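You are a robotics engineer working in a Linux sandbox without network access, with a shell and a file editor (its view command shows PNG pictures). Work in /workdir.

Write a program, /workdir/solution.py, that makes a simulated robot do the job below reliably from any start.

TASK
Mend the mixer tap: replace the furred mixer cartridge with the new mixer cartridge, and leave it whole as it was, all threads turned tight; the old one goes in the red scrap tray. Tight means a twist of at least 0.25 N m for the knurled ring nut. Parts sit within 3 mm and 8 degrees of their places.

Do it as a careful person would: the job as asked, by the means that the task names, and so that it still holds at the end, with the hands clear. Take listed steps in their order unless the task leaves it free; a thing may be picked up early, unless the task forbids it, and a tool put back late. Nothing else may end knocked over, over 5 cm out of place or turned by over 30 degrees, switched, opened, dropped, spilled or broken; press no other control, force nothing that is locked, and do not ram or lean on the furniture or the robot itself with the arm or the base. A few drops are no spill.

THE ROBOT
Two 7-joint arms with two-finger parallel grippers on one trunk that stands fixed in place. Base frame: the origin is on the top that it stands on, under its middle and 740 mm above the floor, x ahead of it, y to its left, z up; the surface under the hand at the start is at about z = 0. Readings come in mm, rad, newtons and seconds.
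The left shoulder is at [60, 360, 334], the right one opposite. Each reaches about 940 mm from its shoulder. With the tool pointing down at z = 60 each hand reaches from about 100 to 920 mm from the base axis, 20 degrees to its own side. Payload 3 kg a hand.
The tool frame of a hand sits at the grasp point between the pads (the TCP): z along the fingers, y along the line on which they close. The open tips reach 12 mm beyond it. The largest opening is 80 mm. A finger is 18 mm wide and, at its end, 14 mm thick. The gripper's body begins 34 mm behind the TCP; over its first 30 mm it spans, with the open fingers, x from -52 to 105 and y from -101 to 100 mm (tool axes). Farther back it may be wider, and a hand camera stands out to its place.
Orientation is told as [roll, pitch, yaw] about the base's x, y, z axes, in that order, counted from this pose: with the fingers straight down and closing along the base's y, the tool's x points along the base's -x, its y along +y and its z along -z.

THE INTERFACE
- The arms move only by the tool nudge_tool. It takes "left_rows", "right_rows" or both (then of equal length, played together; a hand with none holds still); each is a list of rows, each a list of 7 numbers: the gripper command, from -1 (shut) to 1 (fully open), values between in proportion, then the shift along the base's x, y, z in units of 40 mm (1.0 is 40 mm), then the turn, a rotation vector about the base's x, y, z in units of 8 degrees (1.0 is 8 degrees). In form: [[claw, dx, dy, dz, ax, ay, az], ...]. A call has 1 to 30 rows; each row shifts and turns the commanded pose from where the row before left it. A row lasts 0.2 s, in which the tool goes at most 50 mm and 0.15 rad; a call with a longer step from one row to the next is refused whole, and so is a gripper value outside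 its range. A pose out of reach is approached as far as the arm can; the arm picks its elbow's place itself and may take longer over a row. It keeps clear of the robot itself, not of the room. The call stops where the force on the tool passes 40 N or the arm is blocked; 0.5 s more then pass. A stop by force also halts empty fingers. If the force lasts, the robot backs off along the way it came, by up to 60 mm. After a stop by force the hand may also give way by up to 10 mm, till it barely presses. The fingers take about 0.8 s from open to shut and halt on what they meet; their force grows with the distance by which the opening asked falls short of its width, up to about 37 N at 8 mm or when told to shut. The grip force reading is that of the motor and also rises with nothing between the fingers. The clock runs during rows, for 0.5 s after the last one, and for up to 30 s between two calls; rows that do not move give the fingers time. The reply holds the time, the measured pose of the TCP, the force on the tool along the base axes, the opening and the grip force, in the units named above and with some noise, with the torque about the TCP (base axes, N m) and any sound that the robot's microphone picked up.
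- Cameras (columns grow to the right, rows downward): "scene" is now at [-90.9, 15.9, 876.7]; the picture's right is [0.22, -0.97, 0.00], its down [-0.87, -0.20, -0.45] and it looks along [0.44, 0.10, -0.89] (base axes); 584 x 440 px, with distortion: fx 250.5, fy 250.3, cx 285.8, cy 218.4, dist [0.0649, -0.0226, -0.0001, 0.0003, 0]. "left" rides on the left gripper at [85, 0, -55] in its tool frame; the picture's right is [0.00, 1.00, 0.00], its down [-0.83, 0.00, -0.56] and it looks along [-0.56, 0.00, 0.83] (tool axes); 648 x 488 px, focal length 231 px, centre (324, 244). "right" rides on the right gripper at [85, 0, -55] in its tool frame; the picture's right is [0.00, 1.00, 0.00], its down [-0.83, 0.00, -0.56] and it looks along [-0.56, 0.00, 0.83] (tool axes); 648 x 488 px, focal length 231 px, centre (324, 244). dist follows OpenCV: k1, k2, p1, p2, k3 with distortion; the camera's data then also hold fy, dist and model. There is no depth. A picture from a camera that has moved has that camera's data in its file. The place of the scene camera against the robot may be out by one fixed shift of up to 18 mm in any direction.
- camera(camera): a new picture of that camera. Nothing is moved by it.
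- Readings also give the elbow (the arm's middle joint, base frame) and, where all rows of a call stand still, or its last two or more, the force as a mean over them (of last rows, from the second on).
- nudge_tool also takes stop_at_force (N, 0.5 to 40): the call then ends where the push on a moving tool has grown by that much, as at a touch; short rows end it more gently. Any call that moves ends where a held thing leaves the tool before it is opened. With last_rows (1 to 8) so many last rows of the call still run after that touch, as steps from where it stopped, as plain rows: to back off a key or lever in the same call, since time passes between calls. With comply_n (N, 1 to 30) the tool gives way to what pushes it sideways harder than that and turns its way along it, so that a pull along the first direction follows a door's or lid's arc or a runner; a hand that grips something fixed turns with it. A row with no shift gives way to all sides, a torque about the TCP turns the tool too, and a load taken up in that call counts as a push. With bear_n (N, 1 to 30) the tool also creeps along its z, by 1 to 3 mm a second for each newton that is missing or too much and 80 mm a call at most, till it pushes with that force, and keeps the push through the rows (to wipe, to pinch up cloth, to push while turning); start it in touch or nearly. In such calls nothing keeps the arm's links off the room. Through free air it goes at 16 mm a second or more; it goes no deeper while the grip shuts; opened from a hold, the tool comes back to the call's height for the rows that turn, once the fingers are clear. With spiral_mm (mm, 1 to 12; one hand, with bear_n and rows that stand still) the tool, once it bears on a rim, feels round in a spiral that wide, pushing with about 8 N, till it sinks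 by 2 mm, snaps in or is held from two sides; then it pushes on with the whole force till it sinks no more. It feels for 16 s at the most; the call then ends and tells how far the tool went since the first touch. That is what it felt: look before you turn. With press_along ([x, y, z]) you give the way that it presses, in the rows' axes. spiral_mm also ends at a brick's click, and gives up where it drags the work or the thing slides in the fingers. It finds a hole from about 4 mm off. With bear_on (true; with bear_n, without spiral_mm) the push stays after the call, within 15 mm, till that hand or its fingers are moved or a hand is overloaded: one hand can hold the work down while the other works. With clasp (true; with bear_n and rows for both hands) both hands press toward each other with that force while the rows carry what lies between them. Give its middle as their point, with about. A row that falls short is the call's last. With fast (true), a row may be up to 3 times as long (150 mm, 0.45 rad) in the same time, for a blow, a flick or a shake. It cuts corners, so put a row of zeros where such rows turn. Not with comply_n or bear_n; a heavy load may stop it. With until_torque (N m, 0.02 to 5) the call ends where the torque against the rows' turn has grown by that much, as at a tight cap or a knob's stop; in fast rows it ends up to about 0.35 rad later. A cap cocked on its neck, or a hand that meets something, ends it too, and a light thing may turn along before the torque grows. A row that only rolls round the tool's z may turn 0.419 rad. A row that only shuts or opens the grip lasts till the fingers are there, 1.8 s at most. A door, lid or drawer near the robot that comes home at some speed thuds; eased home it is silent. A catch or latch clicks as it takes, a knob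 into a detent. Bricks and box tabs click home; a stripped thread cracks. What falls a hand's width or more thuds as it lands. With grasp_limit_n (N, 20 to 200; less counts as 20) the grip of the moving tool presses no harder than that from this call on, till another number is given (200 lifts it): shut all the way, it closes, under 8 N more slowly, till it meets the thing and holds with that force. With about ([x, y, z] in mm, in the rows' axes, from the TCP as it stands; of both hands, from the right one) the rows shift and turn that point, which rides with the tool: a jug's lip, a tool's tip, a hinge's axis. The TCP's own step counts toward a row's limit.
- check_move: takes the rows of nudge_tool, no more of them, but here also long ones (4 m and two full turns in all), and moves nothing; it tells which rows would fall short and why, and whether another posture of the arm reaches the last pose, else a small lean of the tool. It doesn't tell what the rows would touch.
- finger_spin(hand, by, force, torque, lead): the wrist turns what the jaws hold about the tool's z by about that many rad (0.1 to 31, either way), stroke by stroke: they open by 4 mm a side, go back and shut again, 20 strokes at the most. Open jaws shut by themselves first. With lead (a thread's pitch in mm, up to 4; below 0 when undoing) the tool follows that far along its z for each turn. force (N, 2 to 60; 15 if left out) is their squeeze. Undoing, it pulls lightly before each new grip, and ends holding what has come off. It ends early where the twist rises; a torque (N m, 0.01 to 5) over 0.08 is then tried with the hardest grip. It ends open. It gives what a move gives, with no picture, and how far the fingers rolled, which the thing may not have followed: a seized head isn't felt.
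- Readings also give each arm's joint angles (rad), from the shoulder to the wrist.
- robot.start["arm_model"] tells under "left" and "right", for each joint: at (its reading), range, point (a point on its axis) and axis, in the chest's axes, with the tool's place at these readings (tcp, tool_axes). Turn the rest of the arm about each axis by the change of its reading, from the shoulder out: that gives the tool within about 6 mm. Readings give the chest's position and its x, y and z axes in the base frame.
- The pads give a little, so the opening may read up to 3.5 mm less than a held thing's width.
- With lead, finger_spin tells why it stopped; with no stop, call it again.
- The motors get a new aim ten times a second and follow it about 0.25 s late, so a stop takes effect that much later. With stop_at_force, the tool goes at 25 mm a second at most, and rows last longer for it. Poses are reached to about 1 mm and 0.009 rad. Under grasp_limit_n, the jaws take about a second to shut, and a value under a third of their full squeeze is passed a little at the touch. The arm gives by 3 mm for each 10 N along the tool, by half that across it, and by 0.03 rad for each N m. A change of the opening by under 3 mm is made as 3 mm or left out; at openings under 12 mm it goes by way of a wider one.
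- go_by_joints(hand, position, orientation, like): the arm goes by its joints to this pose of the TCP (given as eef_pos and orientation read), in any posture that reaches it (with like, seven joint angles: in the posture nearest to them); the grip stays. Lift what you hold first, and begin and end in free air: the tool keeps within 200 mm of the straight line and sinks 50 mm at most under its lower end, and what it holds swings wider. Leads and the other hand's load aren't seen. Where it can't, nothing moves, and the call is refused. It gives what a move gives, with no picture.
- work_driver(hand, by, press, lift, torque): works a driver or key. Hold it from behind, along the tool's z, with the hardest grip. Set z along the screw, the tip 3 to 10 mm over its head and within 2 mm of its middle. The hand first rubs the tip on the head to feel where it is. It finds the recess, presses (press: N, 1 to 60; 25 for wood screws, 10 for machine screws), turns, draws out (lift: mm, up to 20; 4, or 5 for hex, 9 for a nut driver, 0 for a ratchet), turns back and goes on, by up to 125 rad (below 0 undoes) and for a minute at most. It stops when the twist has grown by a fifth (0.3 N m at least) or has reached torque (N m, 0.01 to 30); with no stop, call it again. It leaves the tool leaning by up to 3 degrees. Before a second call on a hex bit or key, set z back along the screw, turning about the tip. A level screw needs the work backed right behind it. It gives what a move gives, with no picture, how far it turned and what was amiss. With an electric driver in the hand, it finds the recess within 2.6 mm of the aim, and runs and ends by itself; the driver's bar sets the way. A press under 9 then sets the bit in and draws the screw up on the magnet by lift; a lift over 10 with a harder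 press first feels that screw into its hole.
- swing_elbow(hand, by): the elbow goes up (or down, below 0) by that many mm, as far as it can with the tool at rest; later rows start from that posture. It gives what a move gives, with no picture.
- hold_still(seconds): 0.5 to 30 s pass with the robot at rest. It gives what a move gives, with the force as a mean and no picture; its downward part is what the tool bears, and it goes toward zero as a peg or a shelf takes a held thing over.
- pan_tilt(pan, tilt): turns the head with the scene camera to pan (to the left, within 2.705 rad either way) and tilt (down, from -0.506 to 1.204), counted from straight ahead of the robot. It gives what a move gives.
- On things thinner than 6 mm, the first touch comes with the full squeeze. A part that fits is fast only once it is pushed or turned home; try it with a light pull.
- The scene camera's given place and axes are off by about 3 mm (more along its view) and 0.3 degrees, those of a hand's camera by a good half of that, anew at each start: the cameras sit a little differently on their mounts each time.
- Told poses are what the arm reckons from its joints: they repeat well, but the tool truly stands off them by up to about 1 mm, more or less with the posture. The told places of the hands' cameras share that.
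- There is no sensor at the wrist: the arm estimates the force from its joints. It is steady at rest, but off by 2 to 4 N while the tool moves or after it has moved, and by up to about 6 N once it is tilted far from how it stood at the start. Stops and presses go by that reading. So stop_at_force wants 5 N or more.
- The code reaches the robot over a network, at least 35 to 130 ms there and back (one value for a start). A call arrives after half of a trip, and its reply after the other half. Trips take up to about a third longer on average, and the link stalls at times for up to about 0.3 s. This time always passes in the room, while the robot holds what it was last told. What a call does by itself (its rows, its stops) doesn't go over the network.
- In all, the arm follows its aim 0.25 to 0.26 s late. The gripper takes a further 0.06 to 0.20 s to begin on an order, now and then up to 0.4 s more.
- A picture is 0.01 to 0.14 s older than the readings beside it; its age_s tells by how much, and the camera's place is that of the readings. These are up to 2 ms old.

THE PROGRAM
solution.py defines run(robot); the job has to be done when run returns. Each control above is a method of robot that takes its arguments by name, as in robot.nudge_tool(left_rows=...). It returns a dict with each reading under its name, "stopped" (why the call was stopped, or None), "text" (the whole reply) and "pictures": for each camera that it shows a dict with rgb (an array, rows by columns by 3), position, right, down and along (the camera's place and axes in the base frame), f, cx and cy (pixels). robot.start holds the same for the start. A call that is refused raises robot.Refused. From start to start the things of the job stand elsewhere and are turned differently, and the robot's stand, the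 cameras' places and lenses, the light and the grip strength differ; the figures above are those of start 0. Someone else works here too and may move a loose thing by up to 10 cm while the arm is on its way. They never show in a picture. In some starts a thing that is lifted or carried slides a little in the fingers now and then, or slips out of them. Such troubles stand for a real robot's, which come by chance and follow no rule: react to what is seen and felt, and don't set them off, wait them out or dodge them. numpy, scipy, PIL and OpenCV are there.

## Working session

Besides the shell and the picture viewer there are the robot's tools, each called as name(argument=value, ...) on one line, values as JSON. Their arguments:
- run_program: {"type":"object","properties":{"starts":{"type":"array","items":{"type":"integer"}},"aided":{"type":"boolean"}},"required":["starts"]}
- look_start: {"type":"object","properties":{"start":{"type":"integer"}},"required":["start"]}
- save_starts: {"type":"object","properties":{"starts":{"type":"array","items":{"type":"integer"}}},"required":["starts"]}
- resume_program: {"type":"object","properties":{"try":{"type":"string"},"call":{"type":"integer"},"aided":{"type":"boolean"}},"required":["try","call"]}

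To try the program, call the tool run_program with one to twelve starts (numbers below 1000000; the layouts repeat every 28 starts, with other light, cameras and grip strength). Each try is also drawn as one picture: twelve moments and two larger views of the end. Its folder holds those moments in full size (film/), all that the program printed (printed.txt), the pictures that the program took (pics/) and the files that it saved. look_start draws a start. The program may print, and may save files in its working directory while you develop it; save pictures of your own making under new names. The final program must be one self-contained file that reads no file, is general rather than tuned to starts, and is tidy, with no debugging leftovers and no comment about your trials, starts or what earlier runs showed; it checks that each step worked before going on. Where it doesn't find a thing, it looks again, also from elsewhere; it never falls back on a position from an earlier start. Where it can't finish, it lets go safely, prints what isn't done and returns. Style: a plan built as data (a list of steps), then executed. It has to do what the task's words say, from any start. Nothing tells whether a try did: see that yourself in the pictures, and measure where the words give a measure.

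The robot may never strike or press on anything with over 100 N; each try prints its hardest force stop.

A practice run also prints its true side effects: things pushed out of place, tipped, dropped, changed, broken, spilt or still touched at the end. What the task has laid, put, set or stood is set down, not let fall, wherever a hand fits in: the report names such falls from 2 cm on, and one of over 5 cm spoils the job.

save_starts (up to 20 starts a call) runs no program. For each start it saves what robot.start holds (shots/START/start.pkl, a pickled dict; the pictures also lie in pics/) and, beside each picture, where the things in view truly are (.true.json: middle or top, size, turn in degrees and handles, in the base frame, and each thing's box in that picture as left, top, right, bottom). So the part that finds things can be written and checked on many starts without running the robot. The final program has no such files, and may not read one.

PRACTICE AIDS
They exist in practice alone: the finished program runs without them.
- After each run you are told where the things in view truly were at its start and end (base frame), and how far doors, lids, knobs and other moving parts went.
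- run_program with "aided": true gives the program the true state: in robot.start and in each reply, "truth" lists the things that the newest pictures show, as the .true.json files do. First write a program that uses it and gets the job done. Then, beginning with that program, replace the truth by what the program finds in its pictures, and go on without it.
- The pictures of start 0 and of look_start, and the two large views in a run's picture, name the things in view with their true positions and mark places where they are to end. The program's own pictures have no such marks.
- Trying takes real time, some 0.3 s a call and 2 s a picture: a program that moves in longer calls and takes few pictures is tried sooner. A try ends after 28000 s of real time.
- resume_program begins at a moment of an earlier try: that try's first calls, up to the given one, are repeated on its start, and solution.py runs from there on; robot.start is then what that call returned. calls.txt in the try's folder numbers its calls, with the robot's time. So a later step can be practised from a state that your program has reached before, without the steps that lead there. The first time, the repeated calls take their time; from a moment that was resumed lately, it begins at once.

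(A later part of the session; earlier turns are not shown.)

View /workdir/m0.png

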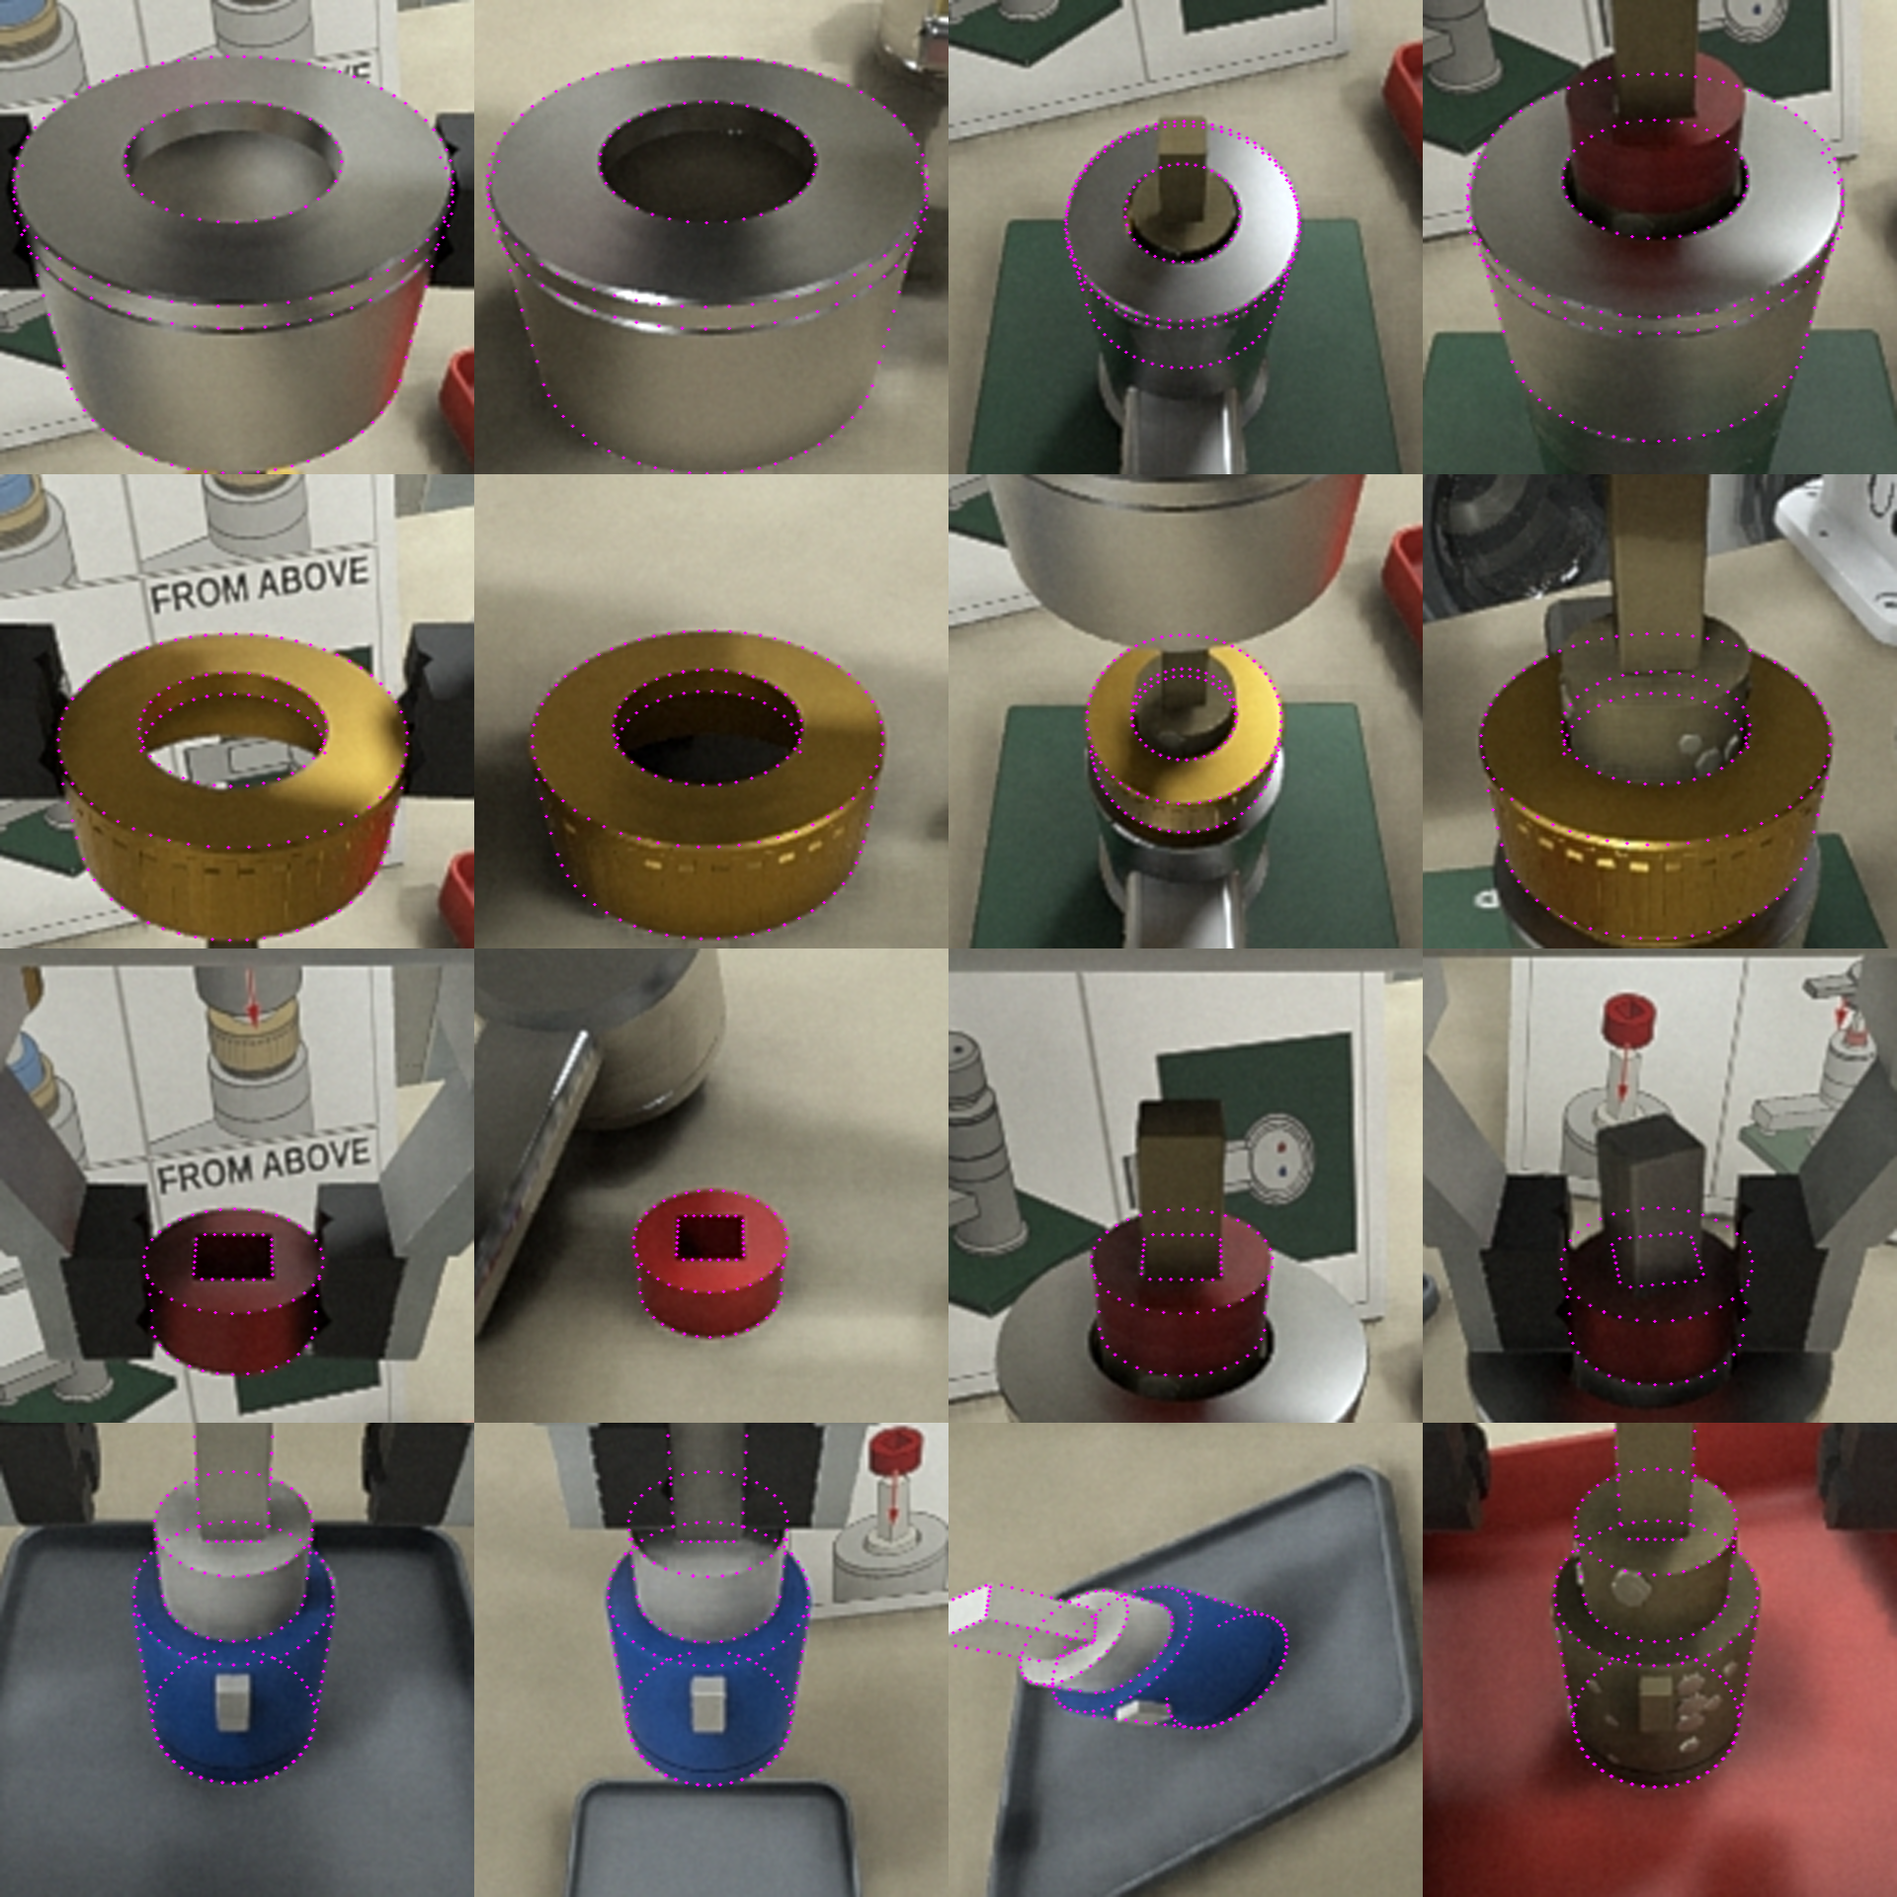

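```bash
cd /workdir && ls -la src dev && wc -l src/* && cat src/a_geometry.py
```

```text
dev:
total 112
drwxr-xr-x 2 agent agent 4096 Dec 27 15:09 .
drwxr-xr-x 8 agent agent 4096 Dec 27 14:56 ..
-rw-r--r-- 1 agent agent 3195 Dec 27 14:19 base.py
-rw-r--r-- 1 agent agent  951 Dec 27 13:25 e1.py
-rw-r--r-- 1 agent agent 1036 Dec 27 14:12 e10.py
-rw-r--r-- 1 agent agent 1263 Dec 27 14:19 e11.py
-rw-r--r-- 1 agent agent 1293 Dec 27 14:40 e12.py
-rw-r--r-- 1 agent agent 1085 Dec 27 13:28 e2.py
-rw-r--r-- 1 agent agent 1276 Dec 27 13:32 e3.py
-rw-r--r-- 1 agent agent  336 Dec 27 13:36 e4.py
-rw-r--r-- 1 agent agent 1539 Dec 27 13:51 e5.py
-rw-r--r-- 1 agent agent 1398 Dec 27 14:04 e6.py
-rw-r--r-- 1 agent agent 1177 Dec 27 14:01 e7.py
-rw-r--r-- 1 agent agent  486 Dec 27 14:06 e8.py
-rw-r--r-- 1 agent agent 1147 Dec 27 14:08 e9.py
-rw-r--r-- 1 agent agent 3154 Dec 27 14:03 kin.py
-rw-r--r-- 1 agent agent 1238 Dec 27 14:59 mock.py
-rw-r--r-- 1 agent agent  904 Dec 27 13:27 mont.py
-rw-r--r-- 1 agent agent  462 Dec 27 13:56 t1.py
-rw-r--r-- 1 agent agent  622 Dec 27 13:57 t2.py
-rw-r--r-- 1 agent agent 1164 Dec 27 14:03 t3.py
-rw-r--r-- 1 agent agent  701 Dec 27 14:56 t4.py
-rw-r--r-- 1 agent agent 1482 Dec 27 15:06 t5.py
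-rw-r--r-- 1 agent agent 1715 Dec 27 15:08 t6.py
-rw-r--r-- 1 agent agent 4183 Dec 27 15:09 t7.py
-rw-r--r-- 1 agent agent 1210 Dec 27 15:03 util.py
-rw-r--r-- 1 agent agent  409 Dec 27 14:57 x_survey.py

src:
total 56
drwxr-xr-x 2 agent agent  4096 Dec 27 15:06 .
drwxr-xr-x 8 agent agent  4096 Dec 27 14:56 ..
-rw-r--r-- 1 agent agent 13467 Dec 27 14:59 a_geometry.py
-rw-r--r-- 1 agent agent  5754 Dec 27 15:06 b1_things.py
-rw-r--r-- 1 agent agent 10632 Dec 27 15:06 b2_vision.py
-rw-r--r-- 1 agent agent  9033 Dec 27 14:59 c_rig.py
  324 src/a_geometry.py
  122 src/b1_things.py
  203 src/b2_vision.py
  199 src/c_rig.py
  848 total
"""Replace the cartridge of a mixer tap. Lengths are in mm, angles in rad, forces in N.

Every thing has a 4x4 pose with its origin on its underside, z up its axis and x towards its
front (spout, handle, lug, printed face). The job itself is the list PLAN at the end.
"""
from dataclasses import dataclass, field

import cv2
import numpy as np
from scipy.ndimage import map_coordinates
from scipy.optimize import least_squares
from scipy.sparse.csgraph import dijkstra
from scipy.spatial.transform import Rotation

DEG = np.pi / 180
HANDS = ('left', 'right')
OTHER = {'left': 'right', 'right': 'left'}


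class Failure(Exception):
    """A step could not be done."""


class Slipped(Failure):
    """The held part has left the fingers."""


# ---------------------------------------------------------------------------------- poses

def spin(axis, angle):
    """Rotation matrices about the x, y or z axis (0, 1, 2)."""
    angle = np.asarray(angle, float)
    i, j = (axis + 1) % 3, (axis + 2) % 3
    matrix = np.zeros(angle.shape + (3, 3))
    matrix[..., axis, axis] = 1
    matrix[..., i, i] = matrix[..., j, j] = np.cos(angle)
    matrix[..., j, i] = np.sin(angle)
    matrix[..., i, j] = -np.sin(angle)
    return matrix


def pose(x=0.0, y=0.0, z=0.0, heading=0.0, pitch=0.0):
    result = np.eye(4)
    result[:3, :3] = spin(2, heading) @ spin(1, pitch)
    result[:3, 3] = x, y, z
    return result


def twisted(step):
    """The pose made of a shift and a rotation vector."""
    result = pose(*step[:3])
    result[:3, :3] = Rotation.from_rotvec(step[3:]).as_matrix()
    return result


def difference(start, end):
    """Shift and rotation vector from one pose to another, in base axes."""
    turn = Rotation.from_matrix(end[:3, :3] @ start[:3, :3].T).as_rotvec()
    return np.r_[end[:3, 3] - start[:3, 3], turn]


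def raised(place, height):
    return pose(z=height) @ place


def heading_of(place):
    return np.arctan2(place[1, 0] - place[0, 1], place[0, 0] + place[1, 1])


def tilt_of(place):
    return np.arccos(min(1.0, abs(place[2, 2])))


def apart(a, b):
    """Level distance between two poses."""
    return np.linalg.norm(a[:2, 3] - b[:2, 3])


def wrap(angle, period=2 * np.pi):
    return (angle + period / 2) % period - period / 2


def carry(place, points):
    return points @ place[:3, :3].T + place[:3, 3]


FINGERS_DOWN = np.diag([1.0, -1.0, -1.0, 1.0])
ZERO_ORIENTATION = np.diag([-1.0, 1.0, -1.0])


def grasp(height, side=0.0, lean=0.0):
    """Tool pose on a thing's axis; the hand camera is towards the angle `side` from its front."""
    return pose(z=height, heading=side, pitch=lean) @ FINGERS_DOWN


# ----------------------------------------------------------------------------------- arms

SHOULDER = {'left': np.array([60.0, 360.0, 334.0]), 'right': np.array([60.0, -360.0, 334.0])}
MIRROR = {'left': -1, 'right': 1}
UPPER_ARM, ELBOW_OFFSET, FOREARM, WRIST_OFFSET, TOOL = 316.0, 82.5, 384.0, 88.0, 207.0
LINKS = np.array([[0, 0, 0], [0, 0, 0], [ELBOW_OFFSET, 0, UPPER_ARM], [-ELBOW_OFFSET, 0, FOREARM],
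                  [0, 0, 0], [-WRIST_OFFSET, 0, 0], [0, 0, TOOL]])
JOINT_MIN = np.array([-2.862, -1.728, -2.862, 0.5, -2.862, -0.576, -3.648])
JOINT_MAX = np.array([2.862, 1.728, 2.862, 3.037, 2.862, 3.124, 2.077])


def beads(start, end, radius, count):
    """A row of balls (x, y, z, radius)."""
    return [(*centre, radius) for centre in np.linspace(start, end, count)]


LINK_BALLS = [np.array(balls) for balls in (
    beads((0, 0, 0), (0, -75, 0), 56, 3) + beads((0, -40, -70), (0, 0, -150), 58, 2),
    beads((0, 0, 0), (0, 75, 0), 56, 3) + beads((0, 45, 70), (0, 0, 160), 58, 3),
    beads((-82.5, 0, -110), (-40, 30, -30), 56, 3) + beads((0, 0, 0), (0, 58, 0), 55, 2),
    beads((82.5, -58, -384), (0, 0, -290), 56, 4) + [(0, 0, -230, 56)],
    beads((0, 10, -190), (0, 80, -120), 48, 3) + beads((0, 85, -70), (0, 80, 0), 46, 2)
    + [(0, 35, 0, 50)],
    beads((88, -8, 0), (0, 0, 0), 50, 3) + [(0, 0, -38, 45), (0, 0, 45, 45)],
    beads((0, -72, -75), (0, 72, -75), 33, 5) + beads((0, -80, -54), (0, 80, -54), 22, 6)
    + [(0, 0, -122, 46), (-28, 0, -58, 24), (50, 0, -75, 22), (85, 0, -58, 26)])]
SHOULDER_BALLS = sum(len(balls) for balls in LINK_BALLS[:2])
INNER_BALLS = sum(len(balls) for balls in LINK_BALLS[:5])


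def link_frames(hand, joints):
    """Axes and origins of the seven links for each row of joint angles; the last is the tool."""
    joints = np.atleast_2d(joints)
    axes, origin = np.eye(3), np.tile(SHOULDER[hand], (len(joints), 1))
    all_axes, origins = [], []
    for k, link in enumerate(LINKS):
        axes = axes @ (spin(1, joints[:, k]) if k % 2 else spin(2, MIRROR[hand] * joints[:, k]))
        origin = origin + axes @ link
        all_axes.append(axes)
        origins.append(origin)
    return np.stack(all_axes, 1), np.stack(origins, 1)


def tool_pose(hand, joints):
    axes, origins = link_frames(hand, joints)
    result = pose(*origins[0, -1])
    result[:3, :3] = axes[0, -1]
    return result


def arm_balls(hand, joints, load=()):
    """Centres and radii of balls that cover the arm, and of the extra ones at the tool."""
    axes, origins = link_frames(hand, joints)
    groups = [(k, balls * (1, MIRROR[hand], 1, 1)) for k, balls in enumerate(LINK_BALLS)]
    groups.append((6, np.reshape(load, (-1, 4))))
    centres = [origins[:, k, None] + balls[:, :3] @ axes[:, k].transpose(0, 2, 1)
               for k, balls in groups]
    return np.concatenate(centres, 1), np.concatenate([balls[:, 3] for _, balls in groups])


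def joint_room(joints):
    return np.minimum(joints - JOINT_MIN, JOINT_MAX - joints).min(-1)


def angle_about(a, b, axis):
    return np.arctan2((np.cross(a, b) * axis).sum(-1), (a * b).sum(-1))


def postures(hand, target):
    """Joint angles that give the tool pose: one row per solution and angle of the last joint."""
    mirror, tool_z = MIRROR[hand], target[:3, 2]
    q7 = np.arange(JOINT_MIN[6], JOINT_MAX[6], 0.025)
    wrist_x, axis6 = (target[:3, :3] @ spin(2, -mirror * q7))[:, :, :2].transpose(2, 0, 1)
    wrist = target[:3, 3] - TOOL * tool_z + WRIST_OFFSET * wrist_x - SHOULDER[hand]
    span = np.linalg.norm(wrist, axis=1, keepdims=True)
    line = wrist / span
    upper, fore = np.hypot(UPPER_ARM, ELBOW_OFFSET), np.hypot(FOREARM, ELBOW_OFFSET)
    found = []
    with np.errstate(invalid='ignore'):
        at_shoulder = (np.arccos((upper ** 2 + span ** 2 - fore ** 2) / (2 * upper * span))
                       + np.arctan2(ELBOW_OFFSET, UPPER_ARM))
        at_wrist = (np.arccos((fore ** 2 + span ** 2 - upper ** 2) / (2 * fore * span))
                    + np.arctan2(ELBOW_OFFSET, FOREARM))
        along_x, along_z = (line * wrist_x).sum(1, keepdims=True), line @ tool_z[:, None]
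        for wrist_sign in (1, -1):
            q6 = (np.arctan2(-along_x, along_z)
                  + wrist_sign * np.arccos(np.cos(at_wrist) / np.hypot(along_x, along_z)))
            axis5 = np.cos(q6) * tool_z - np.sin(q6) * wrist_x
            outward = (line * np.cos(at_wrist) - axis5) / np.sin(at_wrist)
            axis3 = line * np.cos(at_shoulder) + outward * np.sin(at_shoulder)
            axis4 = np.cross(outward, line)
            for sign in (1, -1):
                q1 = np.arctan2(sign * axis3[:, 1], sign * axis3[:, 0])
                axis2 = spin(2, q1)[:, :, 1]
                found.append(np.column_stack([
                    mirror * q1, sign * np.arccos(axis3[:, 2]),
                    mirror * angle_about(axis2, axis4, axis3), at_shoulder + at_wrist,
                    mirror * angle_about(axis4, axis6, axis5), wrap(q6 - 1.3) + 1.3, q7]))
        found = np.concatenate(found)
        return found[joint_room(found) > 0.1]


def follow(hand, joints, step, parts=6):
    """The postures that the arm passes when the tool makes a straight step (shift and turn)."""
    units = np.array([1e-3] * 3 + [1.0] * 3)
    start, passed = tool_pose(hand, joints), [np.array(joints, float)]
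    for share in np.arange(1, parts + 1) / parts:
        goal = twisted(np.asarray(step) * share)
        goal[:3, 3] += start[:3, 3]
        goal[:3, :3] = goal[:3, :3] @ start[:3, :3]
        now = passed[-1]
        for _ in range(3):
            axes, origins = (item[0] for item in link_frames(hand, now))
            hinges = np.array([axes[k, :, 1] if k % 2 else MIRROR[hand] * axes[k, :, 2]
                               for k in range(7)])
            levers = origins[6] - np.vstack([SHOULDER[hand], origins[:6]])
            jacobian = np.hstack([np.cross(hinges, levers), hinges]) * units
            error = difference(tool_pose(hand, now), goal) * units
            now = now + jacobian @ np.linalg.solve(jacobian.T @ jacobian + 1e-5 * np.eye(6), error)
        passed.append(now)
    return np.array(passed)


# ------------------------------------------------------------------------------ obstacles

def block(centre, half, radius=0.0, pitch=0.0):
    """A box that is grown by a radius."""
    return pose(*centre, pitch=pitch), np.array(half, float), radius


def column(radius, height):
    return block((0, 0, height / 2), (0.6 * radius, 0.6 * radius, height / 2 - 0.2 * radius),
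                 0.4 * radius)


def placed(place, blocks):
    return [(place @ frame, half, radius) for frame, half, radius in blocks]


def block_gap(blocks, centres, radii):
    """For each posture, the least gap between its balls and the blocks."""
    gap = np.full(len(centres), np.inf)
    for frame, half, radius in blocks:
        beyond = np.abs((centres - frame[:3, 3]) @ frame[:3, :3]) - half
        distance = np.linalg.norm(np.maximum(beyond, 0), axis=-1) + np.minimum(beyond.max(-1), 0)
        gap = np.minimum(gap, (distance - radius - radii).min(-1))
    return gap


def ball_gap(centres, radii, other_centres, other_radii):
    squares = ((centres ** 2).sum(-1)[:, :, None] + (other_centres ** 2).sum(-1)[:, None]
               - 2 * centres @ other_centres.transpose(0, 2, 1))
    return (np.sqrt(np.maximum(squares, 0)) - radii[:, None] - other_radii).min((1, 2))


TRUNK = [block((-80, 0, 475), (0, 0, 385), 25, pitch=-0.197), block((-100, 0, 880), (0, 0, 0), 80),
         column(50, 80), block((-12, 0, 98), (83, 20, 13), 5)]
ARM_FOOT = {hand: block((19, SHOULDER[hand][1], 60), (78, 60, 45), 35) for hand in HANDS}
ARM_POST = {hand: block((60, SHOULDER[hand][1], 240), (0, 0, 100), 60) for hand in HANDS}
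ROOM = [block((-1000, 0, 0), (520, 2000, 330)), block((0, 1200, 0), (2000, 500, 330)),
        block((0, -1200, 0), (2000, 500, 330))]


def robot_gap(hand, centres, radii, other_joints=None):
    """Gap between an arm's balls and the rest of the robot."""
    outer = centres[:, INNER_BALLS:], radii[INNER_BALLS:]
    gaps = [block_gap(TRUNK + [ARM_FOOT[OTHER[hand]], ARM_POST[OTHER[hand]]], centres, radii),
            block_gap([ARM_FOOT[hand]], *outer),
            ball_gap(*outer, centres[:, :SHOULDER_BALLS], radii[:SHOULDER_BALLS])]
    if other_joints is not None:
        gaps.append(ball_gap(centres, radii, *arm_balls(OTHER[hand], other_joints)))
    return np.min(gaps, 0)


def awkwardness(joints):
    """How far postures are from the plain one with the elbow up and the joints well in range."""
    return (10 * np.abs(joints[..., 2]) + 8 * np.abs(joints[..., 4])
            + 80 * np.maximum(0, 0.35 - joint_room(joints)))


def between(start, end, step=0.04):
    return np.linspace(start, end, int(np.abs(end - start).max() / step) + 2)


def find_path(hand, start, goal, slack, banned=()):
    """Postures from start to goal between which `slack` stays positive, or None."""
    rng = np.random.default_rng(len(banned))
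    nodes = [start[None], goal[None]]
    for end in (start, goal):
        nodes += [follow(hand, end, (0, 0, 240, 0, 0, 0), 4)[1:], end + rng.normal(0, 0.2, (30, 7))]
    upright = start + rng.uniform(-0.2, 1.2, (120, 1)) * (goal - start)
    upright[:, [0, 6]] += rng.normal(0, 0.35, (120, 2))
    upright[:, [1, 3]] = rng.uniform((-0.9, 0.8), (0.8, 2.6), (120, 2))
    upright[:, [2, 4]] *= rng.uniform(0, 1, (120, 1))
    upright[:, 5] = np.pi - upright[:, 1] - upright[:, 3]
    nodes = np.concatenate(nodes + [upright])
    usable = (joint_room(nodes) > 0.08) & (slack(nodes) > 0)
    usable[:2] = True
    nodes = nodes[usable]
    weights = np.array([1.0, 1.0, 0.8, 0.8, 0.5, 0.5, 0.3])
    cost = np.linalg.norm((nodes[:, None] - nodes) * weights, axis=-1) + 0.15
    for a, b in banned:
        i, j = (np.abs(nodes - end).max(1).argmin() for end in (a, b))
        cost[i, j] = cost[j, i] = 0
    clear = set()
    for _ in range(1500):
        before = dijkstra(cost, indices=0, return_predecessors=True)[1]
        if before[1] < 0:
            return None
        route = [1]
        while route[0]:
            route.insert(0, before[route[0]])
        for i, j in zip(route, route[1:]):
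            if (i, j) not in clear and slack(between(nodes[i], nodes[j])).min() < 0:
                cost[i, j] = cost[j, i] = 0
                break
            clear.add((i, j))
        else:
            return nodes[route]
    return None


def rest_posture(outward, q2=0.0, q4=0.9):
    """The hand held high, with the arm turned outward from straight ahead."""
    return np.array([-outward, q2, 0, q4, 0, np.pi - q2 - q4, -0.8])


REST_POSTURES = np.array([rest_posture(outward, *bend) for outward in np.arange(-10, 151, 10) * DEG
                          for bend in ((-0.45, 1.3), (0.0, 0.9), (0.3, 0.75))])
```

```bash
cd /workdir && cat src/c_rig.py
```

```text
# --------------------------------------------------------------------------------- motion

ROBOT_MARGIN, ROOM_MARGIN, TRAVEL_MARGIN = 12.0, 15.0, 20.0
CLUTTER_HEIGHT, UNSEEN_HEIGHT = 25.0, 290.0


@dataclass
class Stance:
    """A way to come straight down to a thing: the grasp and the postures from there upward."""
    hand: str
    hold: np.ndarray
    line: np.ndarray
    merit: float


class Rig:
    """The robot's readings and moves, and the places of the things that it has to avoid."""

    def __init__(self, robot):
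        self.robot, self.reading = robot, robot.start
        self.opening = {hand: 80.0 for hand in HANDS}
        self.at = {}
        self.held = self.holder = self.in_hand = None

    def call(self, control, **arguments):
        """Make a move; tell why it was stopped, if it was."""
        self.reading = getattr(self.robot, control)(**arguments)
        if self.held and self.width(self.holder) < THINGS[self.held].width - 5:
            raise Slipped(f'the {self.held} has left the fingers')
        return self.reading['stopped']

    def tool(self, hand):
        result = pose(*self.reading[hand + '_eef_pos'])
        turn = Rotation.from_euler('xyz', self.reading[hand + '_orientation'])
        result[:3, :3] = turn.as_matrix() @ ZERO_ORIENTATION
        return result

    def joints(self, hand):
        return np.array(self.reading[hand + '_joint angles'], float)

    def force(self, hand):
        return np.array(self.reading[hand + '_contact_force'], float)

    def twist(self, hand):
        return self.reading[hand + '_moment'][2]

    def width(self, hand):
        return self.reading[hand + '_grip_width']

    def rows(self, hand, step, pace):
        step = np.r_[step, np.zeros(6 - len(step))]
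        count = max(np.linalg.norm(step[:3]) / pace, np.linalg.norm(step[3:]) / 0.14)
        count = int(count) + 1
        row = np.r_[self.opening[hand] / 40 - 1, step[:3] / 40, step[3:] / (8 * DEG)]
        row[1:] /= count
        return [row.tolist()] * count

    def step(self, hand, step, pace=20.0, **options):
        """Shift and turn the tool's aim, by `pace` mm a row at most."""
        rows = self.rows(hand, step, pace)
        for first in range(0, len(rows), 30):
            stopped = self.call('nudge_tool', **{hand + '_rows': rows[first:first + 30]}, **options)
            if stopped:
                return stopped
        return None

    def move(self, hand, target, within=1.5, pace=20.0):
        """Go straight to a pose in free air, correcting what the arm falls short."""
        for _ in range(4):
            error = difference(self.tool(hand), target)
            if np.linalg.norm(error * (1, 1, 1, 80, 80, 40)) < within:
                return
            if self.step(hand, error, pace):
                raise Failure(f'the {hand} arm was stopped: {self.reading["stopped"]}')
        if np.linalg.norm(difference(self.tool(hand), target)[:3]) > within + 3:
            raise Failure(f'the {hand} hand does not get where it should')

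    def grip(self, hand, opening):
        self.opening[hand] = float(np.clip(opening, 0, 80))
        self.step(hand, np.zeros(3))

    def blocks(self, ignore=()):
        return ROOM + [item for name, place in self.at.items() if name not in ignore
                       for item in placed(place, THINGS[name].blocks)]

    def load(self, hand):
        """Balls that cover the fingers and what they hold, in the tool's frame."""
        half = self.width(hand) / 2
        balls = [(0, side * (half + out), z, radius) for side in (1, -1)
                 for out, z, radius in ((7, 2, 12), (22, -20, 16))]
        if self.held and hand == self.holder:
            cover = np.array(THINGS[self.held].balls)
            balls += list(np.c_[carry(self.in_hand, cover[:, :3]), cover[:, 3]])
        return balls

    @staticmethod
    def slack(hand, joints, blocks, other_joints=None, load=(), floor=0.0):
        """How much more room than they need the postures have."""
        centres, radii = arm_balls(hand, joints, load)
        height = (centres[..., 2] - radii)[:, SHOULDER_BALLS:].min(1) - floor
        return np.minimum(robot_gap(hand, centres, radii, other_joints) - ROBOT_MARGIN,
                          np.minimum(block_gap(blocks, centres, radii), height) - ROOM_MARGIN)

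    def best_rest(self, hand, line):
        """The rest posture of the other arm that leaves this arm most room, and that room."""
        mine, idle = arm_balls(hand, line), self.joints(OTHER[hand])
        choices = np.vstack([idle, REST_POSTURES])
        gaps = np.array([ball_gap(*mine, *arm_balls(OTHER[hand], rest)).min() for rest in choices])
        effort = np.abs(choices - idle).max(1)
        best = np.argmax(np.minimum(gaps, 70) - 5 * effort - 8 * (effort > 0))
        return choices[best], gaps[best] - ROBOT_MARGIN

    def stances(self, place, options, rise, ignore=(), keep=6):
        """Stances at a place, best first, from options (hand, grasp, bonus)."""
        def merit(joints, slack):
            return np.minimum(slack, 35) + 2 * np.minimum(slack - 12, 0) - awkwardness(joints)

        blocks, ranked, found = self.blocks(ignore), [], []
        for hand, hold, bonus in options:
            joints = postures(hand, place @ hold)
            if len(joints):
                joints = joints[np.argsort(awkwardness(joints))[:60]]
                merits = merit(joints, self.slack(hand, joints, blocks))
                ranked.append((merits.max() + bonus, bonus, hand, hold, joints[merits.argmax()]))
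        for _, bonus, hand, hold, joints in sorted(ranked, key=lambda item: -item[0])[:3 * keep]:
            line = follow(hand, joints, (0, 0, rise, 0, 0, 0), 4)
            short = difference(tool_pose(hand, line[-1]), raised(place @ hold, rise))
            if np.abs(short).max() > 1 or joint_room(line).min() < 0.08:
                continue
            slack = np.minimum(self.slack(hand, line, blocks), self.best_rest(hand, line)[1])
            if slack.min() > 0:
                found.append(Stance(hand, hold, line, merit(line, slack).min() + bonus))
        return sorted(found, key=lambda stance: -stance.merit)[:keep]

    def path(self, hand, goal, banned=()):
        start, idle = self.joints(hand), self.joints(OTHER[hand])
        blocks, load = self.blocks(), self.load(hand)
        floor = CLUTTER_HEIGHT if self.at else UNSEEN_HEIGHT

        def spare(joints):
            return self.slack(hand, joints, blocks, idle, load, floor) - TRAVEL_MARGIN

        ends = np.array([start, goal])
        lack = np.maximum(0, 4 - spare(ends))

        def eased(joints):
            nearness = np.clip(1.5 - np.abs(joints[:, None] - ends)[..., :6].max(-1) / 0.4, 0, 1)
            return spare(joints) + (lack * nearness).max(1)

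        return find_path(hand, start, goal, eased, banned)

    def glide(self, hand, start, end):
        """Go by the joints between two postures, in pieces along which the tool runs straight."""
        way = link_frames(hand, np.linspace(start, end, 11))[1][:, -1]
        if (np.linalg.norm(way - np.linspace(way[0], way[-1], 11), axis=1).max() > 110
                or way[:, 2].min() < min(way[0, 2], way[-1, 2]) - 30):
            self.glide(hand, start, (start + end) / 2)
            self.glide(hand, (start + end) / 2, end)
            return
        target = tool_pose(hand, end)
        angles = Rotation.from_matrix(target[:3, :3] @ ZERO_ORIENTATION).as_euler('xyz')
        if self.call('go_by_joints', hand=hand, position=target[:3, 3].tolist(),
                     orientation=angles.tolist(), like=end.tolist()):
            raise Failure(f'the {hand} arm was stopped on its way: {self.reading["stopped"]}')

    def travel(self, hand, goal):
        """Bring an arm to a posture round all obstacles; tell whether there was a way."""
        banned = []
        for _ in range(6):
            route = self.path(hand, goal, banned)
            if route is None:
                return False
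            try:
                for leg in zip(route, route[1:]):
                    self.glide(hand, *leg)
                return True
            except self.robot.Refused:
                banned.append(leg)
        return False

    def rest(self, hand):
        return self.travel(hand, rest_posture(110 * DEG))

    def make_way(self, hand, line):
        """Move the other arm out of the way of this arm's postures, if it is in it."""
        other = OTHER[hand]
        rest = self.best_rest(hand, line)[0]
        if np.array_equal(rest, self.joints(other)) or self.travel(other, rest):
            return True
        return self.travel(hand, rest_posture(0)) and self.travel(other, rest)

    def approach(self, stances):
        """Go to the top of the first stance that can be reached, and return it."""
        for stance in stances:
            if self.make_way(stance.hand, stance.line) and self.travel(stance.hand, stance.line[-1]):
                return stance
        raise Failure('no arm can get there')
```

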